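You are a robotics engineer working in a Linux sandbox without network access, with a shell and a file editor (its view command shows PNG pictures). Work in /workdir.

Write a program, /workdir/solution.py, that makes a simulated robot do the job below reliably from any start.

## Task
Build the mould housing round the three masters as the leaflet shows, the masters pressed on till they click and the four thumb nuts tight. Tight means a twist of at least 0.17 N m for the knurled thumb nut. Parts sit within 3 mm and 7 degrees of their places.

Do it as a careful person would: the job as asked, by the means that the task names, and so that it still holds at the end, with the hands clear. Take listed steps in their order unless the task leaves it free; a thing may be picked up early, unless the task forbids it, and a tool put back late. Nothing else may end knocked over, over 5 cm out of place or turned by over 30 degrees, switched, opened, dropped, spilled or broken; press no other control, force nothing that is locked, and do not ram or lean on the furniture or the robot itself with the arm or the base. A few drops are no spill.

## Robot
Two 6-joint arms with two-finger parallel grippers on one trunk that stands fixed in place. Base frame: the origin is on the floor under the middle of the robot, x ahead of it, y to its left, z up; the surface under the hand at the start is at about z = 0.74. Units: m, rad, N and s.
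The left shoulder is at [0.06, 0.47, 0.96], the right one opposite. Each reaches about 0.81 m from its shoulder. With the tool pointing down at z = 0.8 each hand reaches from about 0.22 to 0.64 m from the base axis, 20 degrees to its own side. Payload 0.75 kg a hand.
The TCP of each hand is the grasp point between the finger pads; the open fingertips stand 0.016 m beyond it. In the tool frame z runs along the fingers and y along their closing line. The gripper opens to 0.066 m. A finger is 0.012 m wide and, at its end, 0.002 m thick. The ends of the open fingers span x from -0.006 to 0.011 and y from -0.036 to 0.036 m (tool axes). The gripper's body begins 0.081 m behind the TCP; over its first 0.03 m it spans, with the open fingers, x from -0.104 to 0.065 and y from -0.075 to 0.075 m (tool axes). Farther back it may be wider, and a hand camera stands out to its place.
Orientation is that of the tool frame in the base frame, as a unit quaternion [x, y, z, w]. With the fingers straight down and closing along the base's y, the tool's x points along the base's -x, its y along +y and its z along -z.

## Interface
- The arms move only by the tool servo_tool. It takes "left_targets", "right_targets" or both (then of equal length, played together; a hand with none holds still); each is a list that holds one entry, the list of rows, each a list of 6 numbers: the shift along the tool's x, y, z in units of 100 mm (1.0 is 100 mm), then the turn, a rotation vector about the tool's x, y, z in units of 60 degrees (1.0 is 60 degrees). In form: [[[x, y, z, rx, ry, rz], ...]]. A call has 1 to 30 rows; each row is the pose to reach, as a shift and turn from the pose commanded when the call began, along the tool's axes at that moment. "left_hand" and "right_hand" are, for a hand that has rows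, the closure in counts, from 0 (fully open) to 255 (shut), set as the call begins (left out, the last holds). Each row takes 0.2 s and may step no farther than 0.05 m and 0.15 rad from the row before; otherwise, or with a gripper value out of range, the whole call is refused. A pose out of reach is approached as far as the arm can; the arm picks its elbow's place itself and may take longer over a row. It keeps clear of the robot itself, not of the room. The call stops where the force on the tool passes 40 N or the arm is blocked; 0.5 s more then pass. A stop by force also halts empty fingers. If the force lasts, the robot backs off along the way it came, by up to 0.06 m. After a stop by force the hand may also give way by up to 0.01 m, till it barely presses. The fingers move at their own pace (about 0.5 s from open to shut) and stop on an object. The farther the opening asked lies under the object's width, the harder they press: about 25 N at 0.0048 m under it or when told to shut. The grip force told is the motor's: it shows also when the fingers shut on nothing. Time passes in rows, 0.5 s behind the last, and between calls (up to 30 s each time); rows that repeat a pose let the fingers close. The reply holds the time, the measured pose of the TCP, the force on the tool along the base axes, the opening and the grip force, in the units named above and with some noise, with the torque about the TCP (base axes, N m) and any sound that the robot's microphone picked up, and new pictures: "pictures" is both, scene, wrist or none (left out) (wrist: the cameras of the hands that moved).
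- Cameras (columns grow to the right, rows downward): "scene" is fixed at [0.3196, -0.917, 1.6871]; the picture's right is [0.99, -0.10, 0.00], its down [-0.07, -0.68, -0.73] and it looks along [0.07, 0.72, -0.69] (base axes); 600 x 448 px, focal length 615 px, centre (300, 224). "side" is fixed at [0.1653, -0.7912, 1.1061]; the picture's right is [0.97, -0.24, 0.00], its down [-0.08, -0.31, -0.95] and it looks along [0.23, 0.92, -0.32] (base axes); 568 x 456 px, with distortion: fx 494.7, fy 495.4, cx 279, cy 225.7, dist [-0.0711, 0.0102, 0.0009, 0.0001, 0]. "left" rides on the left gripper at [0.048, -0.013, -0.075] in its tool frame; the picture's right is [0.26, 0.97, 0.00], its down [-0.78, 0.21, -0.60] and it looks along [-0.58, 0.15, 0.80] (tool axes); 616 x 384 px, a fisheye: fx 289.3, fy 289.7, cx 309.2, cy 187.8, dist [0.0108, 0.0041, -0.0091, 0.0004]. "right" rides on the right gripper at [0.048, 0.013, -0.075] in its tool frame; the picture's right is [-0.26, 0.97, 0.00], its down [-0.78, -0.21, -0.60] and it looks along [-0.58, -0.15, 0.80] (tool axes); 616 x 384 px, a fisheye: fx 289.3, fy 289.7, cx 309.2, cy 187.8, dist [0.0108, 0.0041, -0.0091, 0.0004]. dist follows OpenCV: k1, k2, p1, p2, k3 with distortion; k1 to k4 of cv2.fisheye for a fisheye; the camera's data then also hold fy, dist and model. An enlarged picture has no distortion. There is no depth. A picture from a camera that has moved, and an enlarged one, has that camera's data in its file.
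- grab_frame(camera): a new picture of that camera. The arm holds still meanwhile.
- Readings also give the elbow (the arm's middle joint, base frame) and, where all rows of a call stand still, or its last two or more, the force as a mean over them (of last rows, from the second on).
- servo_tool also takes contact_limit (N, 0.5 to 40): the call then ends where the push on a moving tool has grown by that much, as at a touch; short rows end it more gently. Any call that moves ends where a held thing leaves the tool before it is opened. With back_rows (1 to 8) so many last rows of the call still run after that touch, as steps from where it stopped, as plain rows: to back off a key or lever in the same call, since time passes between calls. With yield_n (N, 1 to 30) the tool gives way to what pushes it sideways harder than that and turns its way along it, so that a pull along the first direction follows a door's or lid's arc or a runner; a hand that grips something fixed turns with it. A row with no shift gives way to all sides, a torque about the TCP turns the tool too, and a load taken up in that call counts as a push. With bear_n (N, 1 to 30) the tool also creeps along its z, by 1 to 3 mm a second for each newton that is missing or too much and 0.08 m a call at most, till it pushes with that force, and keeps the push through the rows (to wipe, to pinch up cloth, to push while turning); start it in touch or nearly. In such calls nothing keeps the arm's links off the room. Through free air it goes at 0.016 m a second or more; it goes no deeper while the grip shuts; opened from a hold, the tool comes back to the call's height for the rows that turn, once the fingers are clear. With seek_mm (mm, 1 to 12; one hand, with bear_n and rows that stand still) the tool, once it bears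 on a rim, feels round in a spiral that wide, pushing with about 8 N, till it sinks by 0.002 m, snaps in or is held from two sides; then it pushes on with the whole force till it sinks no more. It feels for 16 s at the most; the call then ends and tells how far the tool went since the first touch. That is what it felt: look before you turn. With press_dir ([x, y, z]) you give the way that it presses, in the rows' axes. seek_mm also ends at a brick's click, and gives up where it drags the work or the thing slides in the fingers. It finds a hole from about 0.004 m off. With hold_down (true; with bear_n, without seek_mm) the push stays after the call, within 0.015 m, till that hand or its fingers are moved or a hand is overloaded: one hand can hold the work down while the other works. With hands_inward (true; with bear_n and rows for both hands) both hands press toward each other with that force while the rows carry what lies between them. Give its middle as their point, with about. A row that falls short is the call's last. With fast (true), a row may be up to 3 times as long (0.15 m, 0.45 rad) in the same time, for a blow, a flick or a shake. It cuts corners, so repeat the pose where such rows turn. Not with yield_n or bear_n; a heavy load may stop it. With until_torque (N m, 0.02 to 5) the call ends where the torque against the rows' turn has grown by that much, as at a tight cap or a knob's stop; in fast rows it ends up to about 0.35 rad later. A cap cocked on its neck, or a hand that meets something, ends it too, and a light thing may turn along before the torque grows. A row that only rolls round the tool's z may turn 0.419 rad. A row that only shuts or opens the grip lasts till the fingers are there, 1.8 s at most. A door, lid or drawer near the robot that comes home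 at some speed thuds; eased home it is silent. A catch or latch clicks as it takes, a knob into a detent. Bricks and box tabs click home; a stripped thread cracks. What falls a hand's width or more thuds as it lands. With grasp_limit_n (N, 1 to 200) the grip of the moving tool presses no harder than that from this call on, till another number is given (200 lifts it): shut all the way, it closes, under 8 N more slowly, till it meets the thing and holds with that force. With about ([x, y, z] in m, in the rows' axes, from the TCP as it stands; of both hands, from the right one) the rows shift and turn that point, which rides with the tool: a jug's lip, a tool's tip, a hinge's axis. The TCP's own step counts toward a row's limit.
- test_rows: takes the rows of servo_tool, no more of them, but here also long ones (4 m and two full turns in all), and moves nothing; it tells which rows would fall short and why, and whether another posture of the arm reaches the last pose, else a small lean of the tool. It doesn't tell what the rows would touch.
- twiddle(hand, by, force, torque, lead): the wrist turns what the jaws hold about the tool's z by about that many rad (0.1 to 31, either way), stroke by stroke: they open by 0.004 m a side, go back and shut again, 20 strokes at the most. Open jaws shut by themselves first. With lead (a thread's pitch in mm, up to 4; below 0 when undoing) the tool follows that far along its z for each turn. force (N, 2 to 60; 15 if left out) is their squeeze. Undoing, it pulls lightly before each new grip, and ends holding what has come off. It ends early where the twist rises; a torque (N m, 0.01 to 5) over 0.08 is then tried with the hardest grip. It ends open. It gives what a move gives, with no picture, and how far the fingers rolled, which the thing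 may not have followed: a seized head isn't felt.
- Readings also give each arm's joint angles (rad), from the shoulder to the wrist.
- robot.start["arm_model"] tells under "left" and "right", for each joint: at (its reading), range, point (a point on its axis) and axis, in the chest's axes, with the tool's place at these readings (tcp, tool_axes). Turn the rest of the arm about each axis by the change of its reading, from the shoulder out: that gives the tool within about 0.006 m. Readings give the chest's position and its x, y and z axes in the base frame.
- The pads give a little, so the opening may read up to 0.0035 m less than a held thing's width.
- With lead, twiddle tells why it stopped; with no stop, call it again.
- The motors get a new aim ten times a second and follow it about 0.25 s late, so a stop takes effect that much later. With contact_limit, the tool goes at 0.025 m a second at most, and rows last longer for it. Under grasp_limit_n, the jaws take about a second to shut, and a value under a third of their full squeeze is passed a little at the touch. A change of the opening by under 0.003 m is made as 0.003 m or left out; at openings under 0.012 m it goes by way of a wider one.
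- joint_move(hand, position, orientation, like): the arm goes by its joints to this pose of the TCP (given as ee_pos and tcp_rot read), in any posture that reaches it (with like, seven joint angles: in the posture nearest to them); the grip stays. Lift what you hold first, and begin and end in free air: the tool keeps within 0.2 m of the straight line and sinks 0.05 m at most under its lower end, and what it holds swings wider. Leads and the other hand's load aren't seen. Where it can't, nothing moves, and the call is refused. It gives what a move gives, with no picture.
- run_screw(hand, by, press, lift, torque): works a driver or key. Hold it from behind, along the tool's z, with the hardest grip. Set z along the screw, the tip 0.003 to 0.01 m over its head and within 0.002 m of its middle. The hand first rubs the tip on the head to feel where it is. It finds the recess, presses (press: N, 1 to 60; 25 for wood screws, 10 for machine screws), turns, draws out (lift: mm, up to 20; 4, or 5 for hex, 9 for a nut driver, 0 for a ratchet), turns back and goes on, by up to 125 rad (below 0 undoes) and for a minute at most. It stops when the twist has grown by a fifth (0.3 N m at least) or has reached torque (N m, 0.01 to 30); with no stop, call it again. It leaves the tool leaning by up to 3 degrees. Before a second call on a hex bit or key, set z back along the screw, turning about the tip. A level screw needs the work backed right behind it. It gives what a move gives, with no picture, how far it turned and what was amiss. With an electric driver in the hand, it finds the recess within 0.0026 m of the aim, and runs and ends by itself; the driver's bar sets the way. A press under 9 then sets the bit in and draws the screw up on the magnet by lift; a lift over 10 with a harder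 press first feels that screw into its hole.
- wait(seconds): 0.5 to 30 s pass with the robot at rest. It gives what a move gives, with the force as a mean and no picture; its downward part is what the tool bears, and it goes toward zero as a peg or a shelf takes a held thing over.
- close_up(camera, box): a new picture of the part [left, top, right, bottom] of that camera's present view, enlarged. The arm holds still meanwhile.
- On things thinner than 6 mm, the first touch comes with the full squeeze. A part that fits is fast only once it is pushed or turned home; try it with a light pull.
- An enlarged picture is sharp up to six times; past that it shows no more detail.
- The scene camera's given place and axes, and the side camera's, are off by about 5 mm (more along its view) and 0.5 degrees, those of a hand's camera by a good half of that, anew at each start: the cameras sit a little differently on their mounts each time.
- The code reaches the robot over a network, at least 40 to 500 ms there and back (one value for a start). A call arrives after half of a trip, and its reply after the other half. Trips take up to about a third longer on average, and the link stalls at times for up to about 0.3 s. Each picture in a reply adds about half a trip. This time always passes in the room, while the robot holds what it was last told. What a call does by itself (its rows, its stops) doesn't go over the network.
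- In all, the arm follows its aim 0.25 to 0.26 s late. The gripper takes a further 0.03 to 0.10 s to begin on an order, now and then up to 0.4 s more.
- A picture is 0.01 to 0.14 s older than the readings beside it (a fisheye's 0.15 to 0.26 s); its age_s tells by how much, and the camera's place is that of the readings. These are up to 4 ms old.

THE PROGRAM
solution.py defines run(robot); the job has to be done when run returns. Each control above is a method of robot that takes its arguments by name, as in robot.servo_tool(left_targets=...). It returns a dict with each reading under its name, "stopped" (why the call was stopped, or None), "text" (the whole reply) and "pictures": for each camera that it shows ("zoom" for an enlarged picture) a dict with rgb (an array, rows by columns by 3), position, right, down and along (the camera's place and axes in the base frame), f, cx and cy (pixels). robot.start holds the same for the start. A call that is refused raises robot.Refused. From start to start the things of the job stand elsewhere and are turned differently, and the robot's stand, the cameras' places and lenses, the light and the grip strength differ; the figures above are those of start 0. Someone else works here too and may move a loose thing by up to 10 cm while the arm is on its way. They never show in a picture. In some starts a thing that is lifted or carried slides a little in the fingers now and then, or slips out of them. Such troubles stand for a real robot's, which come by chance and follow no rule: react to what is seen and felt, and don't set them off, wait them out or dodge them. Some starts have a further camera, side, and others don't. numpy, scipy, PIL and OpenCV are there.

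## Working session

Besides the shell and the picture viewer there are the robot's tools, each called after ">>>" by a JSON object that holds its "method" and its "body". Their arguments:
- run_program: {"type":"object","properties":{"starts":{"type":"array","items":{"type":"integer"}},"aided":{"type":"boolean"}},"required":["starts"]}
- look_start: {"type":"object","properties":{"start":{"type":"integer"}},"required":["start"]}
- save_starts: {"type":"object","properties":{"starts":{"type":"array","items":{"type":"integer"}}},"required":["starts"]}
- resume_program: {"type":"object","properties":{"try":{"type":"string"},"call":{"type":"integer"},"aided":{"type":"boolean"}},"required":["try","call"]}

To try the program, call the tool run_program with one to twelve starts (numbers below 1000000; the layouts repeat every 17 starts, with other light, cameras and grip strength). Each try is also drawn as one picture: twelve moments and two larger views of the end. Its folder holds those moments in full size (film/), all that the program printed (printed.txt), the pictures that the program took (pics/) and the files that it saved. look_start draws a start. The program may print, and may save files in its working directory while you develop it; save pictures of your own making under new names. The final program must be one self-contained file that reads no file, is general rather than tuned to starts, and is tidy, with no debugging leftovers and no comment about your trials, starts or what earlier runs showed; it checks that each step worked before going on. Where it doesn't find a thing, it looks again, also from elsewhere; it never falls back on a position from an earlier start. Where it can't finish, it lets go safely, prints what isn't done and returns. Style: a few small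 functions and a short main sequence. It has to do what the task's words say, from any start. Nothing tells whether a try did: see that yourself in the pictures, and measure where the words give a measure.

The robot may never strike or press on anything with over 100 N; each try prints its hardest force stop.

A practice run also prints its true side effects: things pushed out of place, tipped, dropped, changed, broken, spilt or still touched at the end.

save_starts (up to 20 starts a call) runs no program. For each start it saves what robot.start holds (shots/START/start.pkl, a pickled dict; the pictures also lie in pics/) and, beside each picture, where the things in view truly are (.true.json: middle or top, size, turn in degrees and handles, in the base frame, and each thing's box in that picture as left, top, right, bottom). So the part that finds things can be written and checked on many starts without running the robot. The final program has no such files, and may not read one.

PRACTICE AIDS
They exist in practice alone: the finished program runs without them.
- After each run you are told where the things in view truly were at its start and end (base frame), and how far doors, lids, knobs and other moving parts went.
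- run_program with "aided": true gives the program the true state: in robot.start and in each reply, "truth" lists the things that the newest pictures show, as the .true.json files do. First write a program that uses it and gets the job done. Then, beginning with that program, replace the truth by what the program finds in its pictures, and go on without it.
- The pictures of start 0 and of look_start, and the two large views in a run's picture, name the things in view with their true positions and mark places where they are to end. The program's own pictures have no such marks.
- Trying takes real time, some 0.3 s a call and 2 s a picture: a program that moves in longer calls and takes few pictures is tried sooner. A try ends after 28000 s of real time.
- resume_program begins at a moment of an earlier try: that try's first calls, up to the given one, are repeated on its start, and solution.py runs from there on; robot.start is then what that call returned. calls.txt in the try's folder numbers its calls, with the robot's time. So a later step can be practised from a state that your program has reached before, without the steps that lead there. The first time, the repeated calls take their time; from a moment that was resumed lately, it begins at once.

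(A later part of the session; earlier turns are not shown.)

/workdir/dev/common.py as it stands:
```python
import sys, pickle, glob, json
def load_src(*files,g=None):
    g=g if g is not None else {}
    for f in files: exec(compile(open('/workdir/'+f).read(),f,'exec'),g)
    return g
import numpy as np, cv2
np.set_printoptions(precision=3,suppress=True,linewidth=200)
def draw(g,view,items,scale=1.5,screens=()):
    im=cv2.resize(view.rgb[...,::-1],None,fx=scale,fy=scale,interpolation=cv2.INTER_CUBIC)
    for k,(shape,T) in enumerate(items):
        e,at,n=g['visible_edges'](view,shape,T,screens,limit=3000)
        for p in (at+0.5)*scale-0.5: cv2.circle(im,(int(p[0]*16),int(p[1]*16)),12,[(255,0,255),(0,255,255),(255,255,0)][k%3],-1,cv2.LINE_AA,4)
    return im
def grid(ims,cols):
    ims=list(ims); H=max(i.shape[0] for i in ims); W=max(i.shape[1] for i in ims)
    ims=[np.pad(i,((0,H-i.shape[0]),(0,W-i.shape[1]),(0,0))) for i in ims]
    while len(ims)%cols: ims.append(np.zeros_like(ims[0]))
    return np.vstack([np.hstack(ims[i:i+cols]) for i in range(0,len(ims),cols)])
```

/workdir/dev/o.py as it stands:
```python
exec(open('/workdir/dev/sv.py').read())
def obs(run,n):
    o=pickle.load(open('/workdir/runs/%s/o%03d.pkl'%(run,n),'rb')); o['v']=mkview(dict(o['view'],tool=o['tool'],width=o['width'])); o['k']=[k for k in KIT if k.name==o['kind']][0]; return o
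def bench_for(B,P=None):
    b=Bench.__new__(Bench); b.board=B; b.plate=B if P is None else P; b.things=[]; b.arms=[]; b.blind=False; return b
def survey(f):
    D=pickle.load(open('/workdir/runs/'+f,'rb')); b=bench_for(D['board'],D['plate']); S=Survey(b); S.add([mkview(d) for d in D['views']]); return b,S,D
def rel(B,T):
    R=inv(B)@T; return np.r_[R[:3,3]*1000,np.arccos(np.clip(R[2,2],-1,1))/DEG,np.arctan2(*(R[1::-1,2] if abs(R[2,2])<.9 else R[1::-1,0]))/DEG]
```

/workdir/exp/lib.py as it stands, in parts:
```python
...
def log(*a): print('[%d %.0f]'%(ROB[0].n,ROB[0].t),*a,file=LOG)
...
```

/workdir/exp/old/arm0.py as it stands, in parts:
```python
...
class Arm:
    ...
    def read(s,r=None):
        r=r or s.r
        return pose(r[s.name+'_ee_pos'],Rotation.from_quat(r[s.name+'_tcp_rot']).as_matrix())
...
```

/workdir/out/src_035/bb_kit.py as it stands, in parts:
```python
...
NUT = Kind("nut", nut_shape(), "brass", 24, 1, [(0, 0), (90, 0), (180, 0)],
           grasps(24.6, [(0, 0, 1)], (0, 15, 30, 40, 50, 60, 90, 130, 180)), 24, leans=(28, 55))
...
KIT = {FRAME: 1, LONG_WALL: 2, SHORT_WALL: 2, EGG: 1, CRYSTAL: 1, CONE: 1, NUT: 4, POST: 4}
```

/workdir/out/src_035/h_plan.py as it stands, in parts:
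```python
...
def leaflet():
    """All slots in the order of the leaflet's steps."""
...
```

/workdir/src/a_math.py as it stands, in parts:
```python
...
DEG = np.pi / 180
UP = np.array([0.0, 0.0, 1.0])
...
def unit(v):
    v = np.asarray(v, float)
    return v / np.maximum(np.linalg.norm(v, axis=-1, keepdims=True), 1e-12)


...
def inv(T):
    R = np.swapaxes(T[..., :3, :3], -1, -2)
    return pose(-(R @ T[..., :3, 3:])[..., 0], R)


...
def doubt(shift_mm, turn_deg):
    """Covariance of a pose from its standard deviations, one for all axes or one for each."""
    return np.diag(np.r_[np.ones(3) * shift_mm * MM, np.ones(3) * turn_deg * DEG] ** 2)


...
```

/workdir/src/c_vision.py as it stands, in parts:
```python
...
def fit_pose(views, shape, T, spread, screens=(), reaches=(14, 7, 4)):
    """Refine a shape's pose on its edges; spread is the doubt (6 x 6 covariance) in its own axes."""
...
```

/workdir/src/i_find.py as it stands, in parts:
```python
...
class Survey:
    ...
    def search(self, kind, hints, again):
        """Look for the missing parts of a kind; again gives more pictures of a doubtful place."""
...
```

```bash
cd /workdir; diff out/src_035/j_hands.py src/j_hands.py; python3 dev/rel.py 035 2>&1 | cut -c1-220 | tail -70
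```

```text
149a150,173
> def the_frame(bench):
>     """The frame, once it is built in."""
>     return next((thing for thing in bench.things if thing.kind is FRAME and thing.slot), None)
> 
> 
> def track_frame(bench, views, spread=2 * MM, turns=(np.eye(4),)):
>     """Take the whole housing to stand where its frame is seen."""
>     frame = the_frame(bench)
>     fit = match(views, FRAME.shape, frame.T, sliding(spread), bench.shapes(frame), turns)
>     debug_plate(bench, views[-1], fit, bench.shapes(frame), FRAME.shape)
>     if fit.trusted:
>         bench.move_plate(fit.T @ inv(frame.T) @ bench.plate)
>     return fit
> 
> 
> def plate_under_frame(bench, views):
>     """The plate's best fit within the play that the frame has on the studs."""
>     centred = bench.plate @ shift(*apply(inv(bench.plate), the_frame(bench).T[:3, 3])[:2])
>     starts = [bench.plate] + [centred @ shift(x, y) for x in (-MM, MM) for y in (-MM, MM)]
>     fits = [fit_pose(views, PLATE, T, sliding(MM), bench.shapes(), (7, 4)) for T in starts]
>     options = [(fit.support + 0.04 * (fit is fits[0]), fit) for fit in fits if gap(fit.T, centred)[0] < 2.6 * MM]
>     return best_of(options + [(0, Fit(bench.plate))])[1]
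> 
> 
151,161c175,182
<     """Measure anew where the plate stands, as it can slide: by the frame once that is on, and then by itself."""
<     fits, leeway = [], np.inf
<     for frame in [thing for thing in bench.things if thing.kind is FRAME and thing.slot] + [None]:
<         shape, T = (FRAME.shape, frame.T) if frame else (PLATE, bench.plate)
<         covers = [(thing.kind.shape, thing.T) for thing in bench.things if thing is not frame]
<         fits.append(match(views, shape, T, doubt((spread / MM,) * 2 + (0.02,), (0.005, 0.005, spread / 3 / MM)), covers, turns))
<         debug_plate(bench, views[-1], fits[-1], covers, shape)
<         if fits[-1].support > FAIR_MATCH and fits[-1].count > 30 and gap(fits[-1].T, T)[0] < leeway:
<             bench.move_plate(fits[-1].T @ inv(T) @ bench.plate)
<             spread, turns, leeway = 1.2 * MM, (), 2.4 * MM
<     if max(fit.support for fit in fits) < GOOD_MATCH and fits[0].count > 40:
---
>     """Measure anew where the plate stands, as it can slide."""
>     frame = the_frame(bench)
>     rough = track_frame(bench, views, spread, turns) if frame else Fit(bench.plate)
>     fit = plate_under_frame(bench, views) if rough.trusted else match(views, PLATE, bench.plate, sliding(spread), bench.shapes(), turns)
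>     debug_plate(bench, views[-1], fit, bench.shapes(), PLATE)
>     if fit.trusted:
>         bench.move_plate(fit.T, frame if rough.trusted else None)
>     if max(rough.support, fit.support) < GOOD_MATCH and (rough if frame else fit).count > 40:
164a186,190
> def picture_of_slot(bench, arm, slot):
>     size = np.maximum(slot.kind.half[:2].max(), 35 * MM) / MM
>     return arm.look(apply(bench.plate, slot.T[:3, 3]) + block((-size, size), (-size, size), (-35, 0)))
> 
> 
167,169c193,194
<     size = np.maximum(slot.kind.half[:2].max(), 35 * MM) / MM
<     views = [arm.look(apply(bench.plate, slot.T[:3, 3]) + block((-size, size), (-size, size), (-35, 0)))]
<     if len(visible_edges(views[0], PLATE, bench.plate, [(thing.kind.shape, thing.T) for thing in bench.things])[0]) < 70:
---
>     views = [picture_of_slot(bench, arm, slot)]
>     if len(visible_edges(views[0], PLATE, bench.plate, bench.shapes())[0]) < 70:
035_start100  12 ln13  917 n 9 ok 0.60  hmin  0.6 | 0.9/0.8/0 0.9/0.7/1 0.7/0.2/2 0.7/0.3/2 0.6/0.5/8 2.0/0.6/-2 | tilt 0.0 w 22.2
035_start100  13 ln14 1045 n 8 ok 0.73  hmin -0.6 | -0.2/0.2/5 -0.2/0.3/6 -0.3/0.3/8 -0.3/0.4/10 -0.5/0.8/12 -0.6/1.0/8 | tilt 0.6 w 23.0
035_start100  14 ln15 1168 n 6 ok 0.66  hmin  1.2 | 2.9/0.6/1 2.8/0.5/2 1.9/0.5/2 1.2/0.3/9 1.2/0.2/11 1.2/0.2/4 | tilt 0.6 w 22.2
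035_start100  15 ln29 1280 n 5 ok 0.68  hmin  0.6 | 0.8/0.4/-1 0.7/0.4/2 0.7/0.4/3 0.6/0.4/7 0.7/2.0/-2 | tilt 0.6 w 22.2
035_start101  12 ln40 1071 n15 ok 0.69  hmin  0.4 | 0.6/0.8/2 0.5/0.8/4 0.5/0.8/3 0.5/0.6/4 0.4/0.9/7 0.6/0.5/-0 | tilt 0.4 w 22.2
035_start101  13 ln14 1366 n 6 BAD 0.23 hmin  2.3 | 2.6/0.3/1 2.5/0.3/3 2.6/0.7/3 2.4/2.0/4 2.3/2.3/7 2.5/0.9/2 | tilt 0.4 w 23.7
035_start101  13 ln15 1476 n44 ok 0.65  hmin  0.1 | 0.7/0.7/1 1.0/2.3/1 0.3/2.9/-1 0.1/3.2/6 0.1/3.0/5 0.4/2.5/-3 | tilt 0.7 w 22.2
035_start101  14 ln30 1610 n 9 BAD 0.10 hmin  3.8 | 3.9/0.5/5 3.9/0.4/6 3.9/0.4/7 3.9/0.3/7 3.8/0.6/8 3.9/1.7/2 | tilt 0.9 w 23.8
035_start101  14 ln39 1719 n 6 BAD 0.10 hmin  3.4 | 3.4/0.3/3 3.4/0.3/4 3.5/0.5/4 3.4/1.1/6 3.9/1.8/6 3.9/1.2/3 | tilt 0.6 w 22.1
035_start101  14 ln39 1854 n31 ok 0.49  hmin  1.8 | 1.9/1.0/5 1.9/0.9/5 1.9/0.8/6 1.8/0.7/9 1.9/0.7/8 1.9/0.7/2 | tilt 1.0 w 22.1
035_start101  15 ln14 2071 n13 BAD 0.01 hmin  2.3 | 2.4/1.1/3 2.4/0.6/2 2.4/0.5/5 2.3/0.5/6 2.3/0.5/6 2.4/1.3/2 | tilt 0.3 w 23.7
035_start101  15 ln41 2176 n 7 ok 0.68  hmin -0.2 | 0.0/0.6/3 0.1/0.7/5 -0.1/0.8/9 -0.2/0.8/10 -0.2/0.9/11 -0.0/0.9/4 | tilt 0.4 w 22.2
035_start85   12 ln15  954 n21 ok 0.67  hmin -0.1 | 0.0/0.3/-0 0.1/0.4/-1 -0.1/0.1/7 -0.1/0.1/6 -0.1/0.1/7 -0.0/0.0/2 | tilt 0.6 w 22.2
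035_start85   13 ln30 1079 n 5 BAD 0.29 hmin  2.0 | 2.2/0.8/4 2.2/0.8/5 2.1/0.8/8 2.0/0.9/10 2.2/0.8/2 | tilt 0.2 w 22.2
035_start85   14 ln15 1261 n23 ok 0.66  hmin  0.2 | 0.3/0.4/4 0.3/0.4/5 0.3/0.4/7 0.2/0.5/8 0.2/0.5/9 0.3/0.5/3 | tilt 0.5 w 22.2
035_start85   15 ln30 1402 n23 ok 0.63  hmin  2.2 | 2.3/0.9/8 2.3/0.9/8 2.3/0.8/10 2.2/0.6/12 2.2/0.7/12 2.3/0.6/5 | tilt 0.9 w 22.2
035_start87   12 ln30 1023 n 6 ok 0.75  hmin -0.1 | 0.0/0.4/2 0.1/0.3/4 0.0/0.2/4 -0.1/0.2/5 -0.1/0.1/7 0.1/0.3/-0 | tilt 0.1 w 22.2
035_start87   13 ln 3 1257 n11 ok 0.70  hmin  1.8 | 1.9/0.7/4 1.9/0.7/6 1.9/0.7/6 1.9/0.6/7 1.8/0.6/8 1.8/0.5/2 | tilt 0.7 w 22.2
035_start87   14 ln29 1392 n27 ok 0.74  hmin  0.1 | 0.2/0.3/6 0.1/0.3/7 0.2/0.3/5 0.2/0.3/7 0.1/0.2/8 0.5/1.9/-0 | tilt 0.9 w 22.2
035_start87   15 ln 0 1552 n 7 ok 0.70  hmin  1.8 | 2.4/0.5/3 1.9/0.4/7 1.9/0.4/8 1.9/0.5/10 1.8/0.6/11 1.9/0.5/3 | tilt 0.3 w 22.2
035_start88   12 ln29 1100 n11 ok 0.70  hmin -0.8 | -0.6/0.4/1 -0.7/0.5/4 -0.8/0.6/6 -0.8/0.7/7 -0.8/0.6/5 -0.5/0.3/-1 | tilt 0.4 w 22.1
035_start88   13 ln15 1259 n 5 ok 0.62  hmin  2.4 | 2.4/0.3/6 2.4/0.3/7 2.4/0.3/6 2.4/0.4/10 2.5/0.4/3 | tilt 0.2 w 22.1
035_start88   14 ln15 1442 n 9 ok 0.73  hmin  0.1 | 0.3/0.4/2 0.2/0.3/3 0.2/0.2/6 0.1/0.2/7 0.1/0.1/8 0.2/0.1/4 | tilt 0.5 w 22.4
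035_start88   15 ln40 1554 n 8 ok 0.54  hmin  0.0 | 0.3/0.2/4 0.2/0.4/5 0.0/0.8/9 0.0/0.7/9 0.1/0.8/8 0.3/0.4/1 | tilt 0.3 w 22.1
035_start90   12 ln15  900 n17 ok 0.73  hmin  0.3 | 0.4/0.2/-1 0.5/0.2/0 0.4/0.4/1 0.3/1.0/5 0.3/1.1/7 0.4/0.1/-1 | tilt 0.5 w 23.6
035_start90   13 ln15 1044 n17 ok 0.68  hmin  0.9 | 1.1/0.4/4 1.0/0.3/7 1.0/0.2/8 1.0/0.2/9 0.9/0.1/10 1.0/0.0/4 | tilt 0.6 w 22.0
035_start90   14 ln29 1208 n40 retry    hmin  4.7 | 4.9/1.7/3 5.0/0.6/4 5.0/0.1/4 5.0/0.5/5 5.0/0.9/6 5.0/0.8/2 | tilt 1.6 w 22.0
035_start90   14 ln41 1302 n20 BAD 0.19 hmin  1.7 | 2.0/0.3/1 2.0/0.4/3 2.0/0.4/3 1.9/0.2/6 1.9/0.7/6 1.9/0.4/1 | tilt 0.3 w 23.6
035_start90   14 ln40 1379 n 9 BAD 0.29 hmin  1.2 | 1.6/1.2/4 1.6/1.3/6 1.3/2.0/6 1.3/2.5/7 1.2/2.7/9 1.2/1.9/3 | tilt 0.4 w 22.0
035_start90   14 ln40 1544 n 8 ok 0.31  hmin  1.6 | 1.9/1.5/2 1.7/0.6/2 1.7/0.6/3 1.6/0.7/3 1.6/0.9/6 1.7/0.1/1 | tilt 0.6 w 22.0
035_start90   14 ln 0 1664 n32 ok 0.71  hmin -1.6 | -1.0/0.5/-1 -1.0/0.5/1 -1.1/0.4/3 -1.1/0.4/3 -1.1/0.3/8 -1.0/0.4/-1 | tilt 1.0 w 22.0
035_start92   12 ln15  904 n 6 ok 0.68  hmin  1.5 | 1.7/0.4/6 1.7/0.4/6 1.5/0.4/8 1.5/0.2/6 1.5/0.1/8 1.5/0.1/6 | tilt 0.3 w 22.3
035_start92   13 ln15 1041 n19 ok 0.66  hmin -0.5 | -0.2/0.4/3 -0.3/0.5/5 -0.3/0.6/6 -0.3/0.7/6 -0.5/0.9/10 -0.4/0.7/3 | tilt 0.9 w 23.7
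035_start92   14 ln15 1162 n11 ok 0.70  hmin  0.2 | 0.3/0.5/3 0.3/0.4/4 0.2/0.4/7 0.2/0.2/9 0.2/0.2/10 0.2/0.3/1 | tilt 0.4 w 22.3
035_start92   15 ln29 1344 n32 ok 0.73  hmin  1.0 | 1.1/0.4/-0 1.1/0.4/0 1.1/0.4/2 1.1/0.4/2 1.0/0.4/6 1.1/0.4/-1 | tilt 0.4 w 23.2
035_start95   12 ln41 1067 n 6 ok 0.57  hmin  1.1 | 1.3/0.5/1 1.3/0.5/4 1.3/0.6/4 1.2/0.7/6 1.2/0.8/8 1.1/0.7/4 | tilt 0.0 w 22.1
035_start95   13 ln39 1289 n 6 ok 0.35  hmin  2.0 | 2.2/0.1/2 2.0/0.2/6 2.1/0.4/6 2.1/0.4/7 2.1/0.5/6 2.1/0.5/5 | tilt 0.4 w 23.5
035_start95   14 ln30 1423 n 8 ok 0.70  hmin -0.0 | 0.2/0.5/3 0.2/0.6/2 0.2/0.5/4 0.1/0.4/7 -0.0/0.4/9 0.1/0.4/3 | tilt 0.4 w 22.7
035_start95   15 ln13 1610 n24 ok 0.69  hmin  1.4 | 1.4/0.6/2 1.5/0.5/3 1.4/0.6/6 1.4/0.6/7 1.4/0.6/8 1.4/0.6/1 | tilt 0.7 w 22.4
035_start96   12 ln15 1030 n 8 ok 0.66  hmin  1.4 | 1.6/0.8/-2 1.5/0.6/4 1.5/0.5/3 1.5/0.5/5 1.4/0.4/7 1.6/0.6/-3 | tilt 0.3 w 22.1
035_start96   13 ln14 1162 n13 ok 0.69  hmin  0.6 | 1.3/0.9/1 0.6/0.4/5 0.6/0.2/7 0.7/0.0/7 0.7/0.2/9 0.6/0.2/0 | tilt 0.5 w 22.1
035_start96   14 ln15 1316 n39 BAD 0.36 hmin  2.6 | 3.2/0.7/1 3.1/0.8/4 3.1/0.9/5 3.1/0.9/4 3.1/0.9/7 2.6/0.7/1 | tilt 0.3 w 22.1
035_start96   14 ln16 1400 n 5 ok 0.73  hmin  1.2 | 1.2/0.4/7 1.2/0.4/8 1.4/0.5/9 1.4/0.4/10 1.4/0.4/3 | tilt 0.5 w 22.1
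035_start96   15 ln31 1513 n 7 BAD 0.18 hmin  1.8 | 2.4/1.3/4 2.4/1.2/4 2.4/1.2/4 2.3/1.3/5 2.1/1.8/6 1.8/0.3/2 | tilt 0.4 w 22.1
035_start96   15 ln40 1598 n12 ok 0.66  hmin  0.9 | 0.9/0.8/4 1.0/0.7/4 1.0/0.8/5 1.0/0.9/6 0.9/1.2/9 1.0/1.1/3 | tilt 0.4 w 22.1
035_start97   12 ln29 1004 n 9 ok 0.67  hmin -0.7 | -0.6/0.7/3 -0.6/0.8/5 -0.7/0.9/6 -0.7/1.0/8 -0.7/0.9/8 -0.7/0.8/2 | tilt 0.3 w 23.2
035_start97   13 ln30 1146 n 6 ok 0.64  hmin  0.9 | 0.9/0.4/6 0.9/0.4/6 0.9/0.4/7 0.9/0.5/9 0.9/0.6/10 1.0/0.5/3 | tilt 0.2 w 22.4
035_start97   14 ln15 1273 n14 ok 0.70  hmin  1.2 | 1.3/0.8/6 1.3/0.9/8 1.3/0.8/5 1.2/0.8/5 1.2/0.9/7 1.4/0.5/-3 | tilt 0.6 w 22.4
035_start97   15 ln40 1396 n 8 ok 0.32  hmin  1.4 | 1.4/0.7/1 1.4/0.6/1 1.5/0.7/4 1.4/0.7/7 1.4/0.6/10 1.4/0.7/2 | tilt 0.8 w 22.4
035_start98   12 ln16 1018 n18 ok 0.66  hmin -0.2 | -0.2/0.4/6 -0.1/0.4/1 -0.1/0.4/3 -0.1/0.5/3 -0.1/0.5/6 0.0/0.4/-3 | tilt 0.7 w 22.2
035_start98   13 ln15 1154 n21 ok 0.71  hmin -0.4 | -0.3/0.1/3 -0.4/1.4/7 -0.3/1.5/7 -0.4/1.6/8 -0.3/1.7/6 -0.3/1.4/-1 | tilt 1.0 w 22.2
035_start98   14 ln15 1273 n10 ok 0.69  hmin  0.5 | 0.5/0.2/3 0.5/0.2/4 0.5/0.2/5 0.5/0.2/7 0.5/0.3/8 0.6/0.2/0 | tilt 0.6 w 23.8
035_start98   15 ln29 1389 n 5 ok 0.65  hmin  1.6 | 1.9/0.3/5 1.8/0.9/9 1.6/1.1/7 1.6/1.4/7 1.6/1.5/3 | tilt 0.4 w 22.2
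035_start99   12 ln30 1019 n10 ok 0.71  hmin  0.5 | 0.7/0.1/4 0.6/0.0/6 0.6/0.0/7 0.6/0.2/9 0.5/0.4/8 0.5/0.4/5 | tilt 0.2 w 23.6
035_start99   13 ln 0 1179 n10 BAD 0.33 hmin  2.3 | 2.5/1.0/5 2.4/0.9/6 2.4/0.8/7 2.4/0.5/8 2.3/0.4/10 2.4/0.5/2 | tilt 0.4 w 22.3
035_start99   13 ln15 1255 n 8 BAD 0.36 hmin  1.9 | 1.9/0.6/3 1.9/0.1/5 1.9/0.2/7 2.0/1.3/9 2.0/1.5/10 2.0/1.4/3 | tilt 1.1 w 23.8
035_start99   13 ln18 1369 n39 ok 0.49  hmin  2.5 | 2.6/1.1/6 2.6/1.0/5 2.6/1.0/6 2.5/1.0/8 2.7/0.8/10 2.8/0.7/1 | tilt 1.4 w 22.3
035_start99   14 ln15 1486 n 6 ok 0.70  hmin  1.6 | 1.8/0.6/4 1.8/0.5/7 1.8/0.6/8 1.7/0.5/9 1.6/0.6/10 1.7/0.6/4 | tilt 0.2 w 23.9
035_start99   15 ln40 1603 n 7 ok 0.63  hmin  1.6 | 1.7/0.6/2 1.6/0.6/6 1.6/0.6/5 1.6/0.8/8 1.6/0.9/7 1.8/0.8/0 | tilt 0.1 w 22.3
```

```bash
cd /workdir; cat dev/sv.py; cat > /tmp/db.py <<'E'
exec(open('/workdir/dev/o.py').read())
import re,glob
np.set_printoptions(precision=1,suppress=True,linewidth=200)
rows=[]
for d in sorted(glob.glob('/workdir/runs/035_start*')):
    L=open(d+'/log.txt').read().split('\n'); slot=0
    for i,l in enumerate(L):
        m=re.search(r'=== slot (\d+)',l)
        if m: slot=int(m[1])
        if slot>=12 and ' end h' in l:
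            nxt=[x for x in L[i+1:i+6] if 'nut' in x or 'gate' in x]
            if not nxt or 'held' in nxt[0]: continue
            sup=float(re.search(r'sup (\S+)',nxt[0])[1])
            if sup<.5: continue
            n=int(re.search(r'\]\s+(\d+) nut',nxt[0])[1]); o=obs(d.split('/')[-1],n); v=o['v']
            cov=[([k for k in KIT if k.name==a][0].shape,T) for a,T in o['things']]
            f=fit_pose([v],NUT.shape,o['T'],doubt(5,(.3,.3,.01)),cov,(14,7,4,4))
            T0=o['plate']@leaflet()[slot].T; s=unit(T0[:3,3]-v.T[:3,3]); e=(f.T[:3,3]-T0[:3,3])*1000
            side=unit(np.cross(s,UP)); up=np.cross(side,s); C=np.linalg.inv(f.information[:3,:3]); sl=f.T[:3,:3].T@s
            rows.append((np.arccos(-s[2])/DEG,np.linalg.norm(T0[:3,3]-v.T[:3,3])*1000,e@s,e@side,e@up,float(re.search(r'end h (\S+)',l)[1])))
            print(d[-8:],slot,n,'theta %.0f dist %.0f | depth %.1f side %.2f up %.2f | h %.1f'%rows[-1],'sup %.2f sd %.1f'%(f.support,np.sqrt(sl@C@sl)*1000))
r=np.array(rows); print(r.mean(0),r.std(0)); print(np.corrcoef(r.T).round(1))
E
python3 /tmp/db.py
```

```text
import sys; sys.path.insert(0,'/workdir/dev')
from common import *
import glob,os
g=load_src(*sorted(os.path.relpath(f,'/workdir') for f in glob.glob('/workdir/src/[a-p]*.py')))
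globals().update({k:v for k,v in g.items() if not k.startswith('__')})
STARTS=[0,1,2,3,4,6,7,8,9,10,15,16]
def mkview(d):
    v=View.__new__(View); v.__dict__.update(d); v.slopes={}; v.screens=[(finger_shape(round(d.get('width',.066)/2/MM)),d['tool'])]; return v
def load(s):
    D=pickle.load(open('/workdir/runs/024_start%d/survey.pkl'%s,'rb')); return [mkview(d) for d in D['views']],D['board'],D['truth'],D
KN={'egg':EGG,'cone':CONE,'crystal':CRYSTAL,'post':POST,'long':LONG_WALL,'short':SHORT_WALL,'frame':FRAME,'nut':NUT}
def truths(T,B):
    fr=[t for t in T if 'frame' in t['name']][0]['centre']; P=np.array([fr[0]-.04,fr[1]-.23,.763]); out=[]
    for t in T:
        k=[v for n,v in KN.items() if n in t['name']]
        if not k: continue
        p=np.array(t['centre'])-P
        if not any(o[0] is k[0] and np.linalg.norm(o[1]-p)<.005 for o in out): out.append((k[0],p,t['yaw'],t['tilt']))
    return out
start100 12 97 theta 31 dist 120 | depth -0.6 side -0.22 up 0.36 | h 2.0 sup 0.61 sd 0.4
start100 13 116 theta 35 dist 125 | depth -1.7 side 0.10 up 0.27 | h -0.6 sup 0.73 sd 0.3
start100 14 135 theta 32 dist 121 | depth -2.6 side -0.18 up 0.45 | h 1.2 sup 0.66 sd 0.3
start100 15 155 theta 43 dist 118 | depth -2.0 side 0.16 up 0.39 | h 0.7 sup 0.71 sd 0.3
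start101 12 111 theta 53 dist 111 | depth -1.6 side -0.20 up 0.13 | h 0.6 sup 0.70 sd 0.3
start101 13 139 theta 33 dist 119 | depth 0.0 side -1.37 up 1.05 | h 0.4 sup 0.65 sd 0.3
start101 15 230 theta 53 dist 108 | depth 0.5 side 0.89 up 1.86 | h -0.0 sup 0.69 sd 0.3
_start85 12 97 theta 35 dist 120 | depth -1.9 side -0.09 up 0.17 | h -0.0 sup 0.67 sd 0.3
_start85 14 138 theta 34 dist 121 | depth -2.2 side 0.00 up 0.05 | h 0.3 sup 0.68 sd 0.3
_start85 15 158 theta 7 dist 123 | depth -2.6 side 2.18 up 0.29 | h 2.3 sup 0.65 sd 0.4
_start87 12 105 theta 46 dist 121 | depth -0.7 side 0.19 up 0.42 | h 0.1 sup 0.76 sd 0.3
_start87 13 124 theta 21 dist 130 | depth -1.0 side 2.52 up 0.04 | h 1.8 sup 0.70 sd 0.3
_start87 14 143 theta 44 dist 113 | depth -0.6 side 1.00 up 1.77 | h 0.5 sup 0.75 sd 0.3
_start87 15 166 theta 22 dist 132 | depth -0.3 side 2.21 up 0.97 | h 1.9 sup 0.70 sd 0.4
_start88 12 106 theta 46 dist 119 | depth -0.9 side -0.08 up -0.31 | h -0.5 sup 0.71 sd 0.4
_start88 13 129 theta 11 dist 137 | depth -1.1 side 0.03 up 0.05 | h 2.5 sup 0.62 sd 0.4
_start88 14 151 theta 12 dist 126 | depth -0.6 side -0.14 up 0.16 | h 0.2 sup 0.74 sd 0.4
_start88 15 169 theta 13 dist 125 | depth -3.3 side -0.14 up 0.16 | h 0.3 sup 0.65 sd 0.4
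_start90 12 90 theta 31 dist 117 | depth -2.0 side 0.05 up -0.15 | h 0.4 sup 0.73 sd 0.3
_start90 13 109 theta 35 dist 126 | depth -0.1 side -0.16 up 0.49 | h 1.0 sup 0.69 sd 0.4
_start90 14 186 theta 22 dist 119 | depth -1.1 side -3.04 up 0.63 | h -1.0 sup 0.71 sd 0.3
_start92 12 93 theta 12 dist 130 | depth -2.5 side 0.22 up 0.14 | h 1.5 sup 0.69 sd 0.4
_start92 13 112 theta 33 dist 121 | depth -0.5 side 0.17 up 0.40 | h -0.4 sup 0.66 sd 0.3
_start92 14 132 theta 35 dist 126 | depth -1.5 side -0.17 up 0.13 | h 0.2 sup 0.72 sd 0.4
_start92 15 154 theta 46 dist 122 | depth -2.3 side -0.03 up 0.15 | h 1.1 sup 0.73 sd 0.3
_start95 12 108 theta 12 dist 125 | depth -0.7 side 0.59 up 0.61 | h 1.1 sup 0.57 sd 0.4
_start95 14 144 theta 44 dist 120 | depth -2.1 side -0.10 up 0.16 | h 0.1 sup 0.71 sd 0.3
_start95 15 167 theta 33 dist 122 | depth -1.4 side 0.13 up 0.15 | h 1.4 sup 0.70 sd 0.3
_start96 12 100 theta 34 dist 123 | depth -1.8 side -0.14 up -0.02 | h 1.6 sup 0.67 sd 0.4
_start96 13 119 theta 35 dist 126 | depth -0.8 side 0.01 up -0.40 | h 0.6 sup 0.70 sd 0.4
_start96 14 147 theta 34 dist 121 | depth -1.9 side -0.06 up 0.07 | h 1.4 sup 0.75 sd 0.3
_start96 15 176 theta 14 dist 125 | depth -1.4 side 0.11 up 0.58 | h 1.0 sup 0.67 sd 0.4
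_start97 12 103 theta 47 dist 120 | depth 0.1 side -0.11 up -0.06 | h -0.7 sup 0.68 sd 0.4
_start97 13 123 theta 46 dist 121 | depth -3.1 side 0.04 up 0.33 | h 1.0 sup 0.67 sd 0.3
_start97 14 142 theta 34 dist 120 | depth -1.8 side -0.00 up 0.13 | h 1.4 sup 0.72 sd 0.3
_start98 12 104 theta 35 dist 126 | depth -0.8 side -0.19 up 0.33 | h 0.0 sup 0.66 sd 0.4
_start98 13 123 theta 35 dist 122 | depth -0.5 side -0.04 up 0.19 | h -0.3 sup 0.72 sd 0.3
_start98 14 142 theta 34 dist 127 | depth -1.5 side -0.15 up 0.20 | h 0.6 sup 0.70 sd 0.4
_start98 15 161 theta 5 dist 133 | depth -2.7 side -0.04 up -0.05 | h 1.6 sup 0.66 sd 0.4
_start99 12 100 theta 46 dist 121 | depth -1.1 side 0.21 up 0.21 | h 0.5 sup 0.72 sd 0.4
_start99 14 163 theta 12 dist 133 | depth -2.6 side 1.50 up -2.08 | h 1.7 sup 0.70 sd 0.4
_start99 15 181 theta 52 dist 117 | depth -0.6 side 0.44 up 2.22 | h 1.8 sup 0.65 sd 0.4
[ 31.8 122.7  -1.4   0.1   0.3   0.7] [13.3  5.6  0.9  0.9  0.6  0.8]
[[ 1.  -0.7  0.3 -0.2  0.3 -0.4]
 [-0.7  1.  -0.2  0.2 -0.5  0.4]
 [ 0.3 -0.2  1.  -0.   0.5 -0.3]
 [-0.2  0.2 -0.   1.  -0.   0.5]
 [ 0.3 -0.5  0.5 -0.   1.  -0.1]
 [-0.4  0.4 -0.3  0.5 -0.1  1. ]]
```

```bash
cd /workdir/runs/035_start87; grep -n -E "=== slot 13" -A32 log.txt | cut -c1-170; sed -n 1236,1250p calls.txt | cut -c1-200; grep -c close_up calls.txt; grep -c grab_frame calls.txt; ls pics | wc -l; ls pics | head -12; ls pics | tail -4; cat pics/$(ls pics | tail -2 | head -1)
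```

```text
231:[1210 1765] === slot 13 nut
232-[1210 1765]  plan nut [-193. -191.  -11.   55. -171.]  cost 1.8 left angle 15 w 25 cpu 126
233-[1214 1782]    117 nut  fit [-194.2 -191.3  -12.8   50.2 -168.5] sup 0.53 60 change [ 1.9  0.5 -0.2 -1.3 -4.5 -0. ]
234-[1229 1798]    118 nut held fit [-197.1 -191.8   22.9   37.7 -170.8] sup 0.71 64 change [-2.1  0.   2.1 -0.1 12.5  0. ]
235-[1229 1798]    seat left lean 3 [45.  75.  62.1]
236-[1231 1803]    119 nut held fit [ 38.4  81.9  81.4   1.7 119.8] sup 0.72 66 change [-0.4 -0.1  0.4 -0.1  2.  -0. ]
237-[1232 1803]    120 byframe [  -0.8   -1.6   48.1    0.2 -179.8] sup 0.73 118
238-[1232 1803]    121 plate [ 0.5  0.1 -0.   0.   0.1] sup 0.80 116
239-[1246 1818]     gate h 2.0 stray 1.12 load 3.0 w 22.2
240-[1257 1829]     end h 1.8 stray 0.48 load 1.8 w 22.2
241-[1265 1836]    122 byframe [  -3.    -1.3   48.1    0.2 -179.8] sup 0.67 309
242-[1265 1836]    123 plate [-1.7  0.5 -0.1  0.  -0. ] sup 0.76 171
243-[1266 1836]    124 nut  fit [ 43.1  75.3  62.9   0.1 119.8] sup 0.70 87 change [ 0.5 -2.5  0.8 -0.   0.1 -0.2]
244-[1275 1857]     hold [  1.5 -72.6  55.3] h 0.8 stray 1.93 load 13.7 w 0.0
245-[1277 1857]    125 byframe [  -3.5   -1.6   48.1    0.2 -179.8] sup 0.57 260
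246-[1277 1857]    126 plate [-2.1  0.  -0.1  0.   0. ] sup 0.69 163
247-[1278 1857]    127 nut  fit [42.8 75.  62.6  0.1  0.3] sup 0.69 87 change [ 0.3 -0.  -0.3  0.   0.1 -0. ]
248-[1284 1865]    128 nut  fit [42.8 74.8 62.5  0.2  0.3] sup 0.68 87 change [ 0.  -0.2 -0.  -0.1  0.   0. ]
249-[1289 1877]    129 nut  fit [42.5 74.6 62.3  0.2  0.3] sup 0.69 88 change [-0.3 -0.2  0.5 -0.1 -0.  -0. ]
250-[1296 1892]    130 nut  fit [42.8 74.4 61.   0.4  0.3] sup 0.69 88 change [ 0.4 -0.1 -0.6 -0.1  0.  -0. ]
251-[1302 1905]    131 nut  fit [42.6 74.  61.1  0.3  0.3] sup 0.73 87 change [-0.3 -0.4  0.8  0.1 -0.   0. ]
252-[1307 1917]    132 nut  fit [42.4 73.5 60.2  0.3  0.3] sup 0.70 87 change [-0.2 -0.5 -0.1  0.1 -0.   0. ]
253-[1312 1930]    133 nut  fit [42.7 74.2 58.8  0.4  0.3] sup 0.68 88 change [ 0.3  0.7 -0.7 -0.1  0.  -0. ]
254-[1321 1946]    134 nut  fit [42.5 73.8 58.6  0.4  0.3] sup 0.70 88 change [-0.2 -0.4  0.5 -0.   0.  -0. ]
255-[1334 1965]    TIGHT idle 0.120: 1 -2 2 -2 -4 0 0 0 11 12 19 15 18 23 19 25 turned 2284 left span 167 lean 0
256-[1337 1968]    135 nut  fit [42.6 74.2 58.1  0.3  0.3] sup 0.70 87 change [ 0.   0.4 -0.2  0.1  0.   0. ]
257-[1339 1973] === slot 14 nut
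258-[1339 1973]  plan nut [ -63. -328.   -5.    0.   -1.]  cost 2.3 right angle 30 w 25 cpu 130
259-[1342 1982]    136 nut  fit [ -65.2 -328.4   -4.9    0.7   -1.2] sup 0.73 88 change [-2.1 -0.9  0.6  0.6  0.4  0.2]
260-[1355 1996]    137 nut held fit [ -63.7 -328.3   30.1    0.9  -31.6] sup 0.83 60 change [ 2.  -0.2 -0.6  0.2 -0.8 -0. ]
261-[1355 1996]    seat right lean 29 [-45.  -75.   62.1]
262-[1357 2000]    138 nut held fit [-49.1 -77.   85.5   0.5  60. ] sup 0.79 60 change [-0.6  0.1  0.4 -0.2 -0.1  0. ]
263-[1358 2000]    139 byframe [ -3.5  -2.1  48.1   0.2 179.7] sup 0.65 255
1236 1808.7 s servo_tool
1237 1809.7 s servo_tool
1238 1810.6 s servo_tool
1239 1811.6 s servo_tool
1240 1812.6 s servo_tool
1241 1813.6 s servo_tool
1242 1814.5 s servo_tool
1243 1815.5 s servo_tool
1244 1816.5 s servo_tool
1245 1817.5 s servo_tool
1246 1818.5 s servo_tool
1247 1819.5 s servo_tool
1248 1820.4 s servo_tool
1249 1821.4 s servo_tool
1250 1822.4 s servo_tool
180
35
438
000_left.json
000_left.png
000_right.json
000_right.png
000_scene.json
000_scene.png
000_side.json
000_side.png
005_left.json
005_left.png
008_zoom.json
008_zoom.png
996_zoom.json
996_zoom.png
998_zoom.json
998_zoom.png
{"position": [0.5011, 0.4186, 0.8756], "right": [0.9602, 0.2792, -0.015], "down": [0.2311, -0.7619, 0.605], "along": [0.1575, -0.5843, -0.7961], "f": 203.5, "cx": 179.4, "cy": 436.2, "age_s": 0.198}
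```

```bash
cd /workdir/runs/035_start87; ls pics | grep json | sort -n | tr '\n' ' ' | cut -c1-3000; echo; grep -n -E "close_up|grab" calls.txt | awk '{print $1}' | cut -d: -f2 | tr '\n' ' '; cat /workdir/dev/common.py
```

```text
000_left.json 000_right.json 000_scene.json 000_side.json 005_left.json 008_zoom.json 010_zoom.json 013_zoom.json 015_zoom.json 018_zoom.json 020_zoom.json 023_zoom.json 025_zoom.json 033_zoom.json 037_zoom.json 040_zoom.json 042_zoom.json 044_zoom.json 047_zoom.json 049_zoom.json 051_zoom.json 054_right.json 058_right.json 060_right.json 063_right.json 065_right.json 067_right.json 075_left.json 077_left.json 079_left.json 082_left.json 084_left.json 086_left.json 092_zoom.json 118_right.json 120_right.json 122_right.json 124_right.json 126_right.json 129_right.json 135_left.json 137_left.json 139_left.json 141_left.json 143_left.json 146_left.json 151_zoom.json 164_zoom.json 167_zoom.json 180_zoom.json 183_zoom.json 195_zoom.json 199_zoom.json 212_zoom.json 216_zoom.json 233_zoom.json 235_zoom.json 236_zoom.json 267_zoom.json 268_zoom.json 271_zoom.json 296_zoom.json 311_zoom.json 314_zoom.json 315_zoom.json 345_zoom.json 346_zoom.json 348_zoom.json 362_zoom.json 365_zoom.json 377_zoom.json 381_zoom.json 398_zoom.json 401_zoom.json 402_zoom.json 444_zoom.json 445_zoom.json 447_zoom.json 470_zoom.json 482_zoom.json 484_zoom.json 485_zoom.json 486_left.json 519_zoom.json 520_zoom.json 522_zoom.json 536_zoom.json 539_zoom.json 540_zoom.json 575_zoom.json 576_zoom.json 578_zoom.json 594_zoom.json 597_zoom.json 598_zoom.json 599_left.json 642_zoom.json 643_zoom.json 645_zoom.json 659_zoom.json 662_zoom.json 663_zoom.json 703_zoom.json 704_zoom.json 707_zoom.json 724_zoom.json 727_zoom.json 730_zoom.json 740_zoom.json 744_zoom.json 745_zoom.json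 776_zoom.json 777_zoom.json 780_zoom.json 798_zoom.json 801_zoom.json 803_zoom.json 811_zoom.json 813_zoom.json 814_zoom.json 855_zoom.json 856_zoom.json 858_zoom.json 877_zoom.json 882_zoom.json 883_zoom.json 884_left.json 918_zoom.json 919_zoom.json 923_zoom.json 939_zoom.json 942_zoom.json 945_zoom.json 957_zoom.json 960_zoom.json 961_zoom.json 962_left.json 995_zoom.json 996_zoom.json 998_zoom.json 1010_zoom.json 1012_zoom.json 1013_zoom.json 1014_left.json 1044_zoom.json 1045_zoom.json 1048_zoom.json 1059_zoom.json 1061_zoom.json 1062_zoom.json 1084_zoom.json 1085_left.json 1086_zoom.json 1098_zoom.json 1099_right.json 1100_zoom.json 1107_zoom.json 1132_zoom.json 1158_zoom.json 1181_zoom.json 1204_zoom.json 1225_zoom.json 1253_zoom.json 1267_zoom.json 1274_zoom.json 1289_zoom.json 1291_zoom.json 1292_zoom.json 1324_zoom.json 1325_left.json 1326_zoom.json 1337_zoom.json 1338_left.json 1339_zoom.json 1345_zoom.json 1350_zoom.json 1357_zoom.json 1363_zoom.json 1368_zoom.json 1373_zoom.json 1382_zoom.json 1399_zoom.json 1404_zoom.json 1417_zoom.json 1419_zoom.json 1420_zoom.json 1460_zoom.json 1461_zoom.json 1468_zoom.json 1469_zoom.json 1476_zoom.json 1486_zoom.json 1495_zoom.json 1504_zoom.json 1514_zoom.json 1523_zoom.json 1535_zoom.json 1550_zoom.json 1557_zoom.json 1568_zoom.json 1572_zoom.json 1584_zoom.json 1588_zoom.json 1599_zoom.json 1601_zoom.json 1602_zoom.json 1623_zoom.json 1624_left.json 1625_

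4 6 8 10 12 14 16 18 20 26 29 31 33 35 37 39 41 43 46 48 50 52 54 59 61 63 65 67 69 73 96 98 100 102 104 106 111 113 115 117 119 121 125 138 140 153 155 167 170 183 186 202 204 205 235 236 238 262 277 279 280 309 310 312 325 328 340 343 360 363 364 404 405 407 429 441 443 444 445 477 478 480 493 496 497 531 532 534 550 553 554 555 597 598 600 613 616 617 656 657 660 676 679 682 692 695 696 727 728 731 748 751 753 761 763 764 804 805 807 826 830 831 832 866 867 871 886 889 892 904 907 908 909 941 942 944 956 958 959 960 989 990 993 1004 1006 1007 1029 1030 1031 1042 1043 1044 1051 1076 1101 1123 1146 1166 1194 1208 1214 1229 1231 1232 1264 1265 1266 1276 1277 1278 1284 1289 1296 1302 1307 1312 1321 1337 1342 1355 1357 1358 1398 1399 1406 1407 1413 1423 1432 1441 1450 1459 1471 1486 1492 1503 1507 1519 1523 1534 1536 1537 1558 1559 1560 1568 1569 1574 1579 1584 1589 1594 1599 1607 1627 import sys, pickle, glob, json
def load_src(*files,g=None):
    g=g if g is not None else {}
    for f in files: exec(compile(open('/workdir/'+f).read(),f,'exec'),g)
    return g
import numpy as np, cv2
np.set_printoptions(precision=3,suppress=True,linewidth=200)
def draw(g,view,items,scale=1.5,screens=()):
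    im=cv2.resize(view.rgb[...,::-1],None,fx=scale,fy=scale,interpolation=cv2.INTER_CUBIC)
    for k,(shape,T) in enumerate(items):
        e,at,n=g['visible_edges'](view,shape,T,screens,limit=3000)
        for p in (at+0.5)*scale-0.5: cv2.circle(im,(int(p[0]*16),int(p[1]*16)),12,[(255,0,255),(0,255,255),(255,255,0)][k%3],-1,cv2.LINE_AA,4)
    return im
def grid(ims,cols):
    ims=list(ims); H=max(i.shape[0] for i in ims); W=max(i.shape[1] for i in ims)
    ims=[np.pad(i,((0,H-i.shape[0]),(0,W-i.shape[1]),(0,0))) for i in ims]
    while len(ims)%cols: ims.append(np.zeros_like(ims[0]))
    return np.vstack([np.hstack(ims[i:i+cols]) for i in range(0,len(ims),cols)])
```

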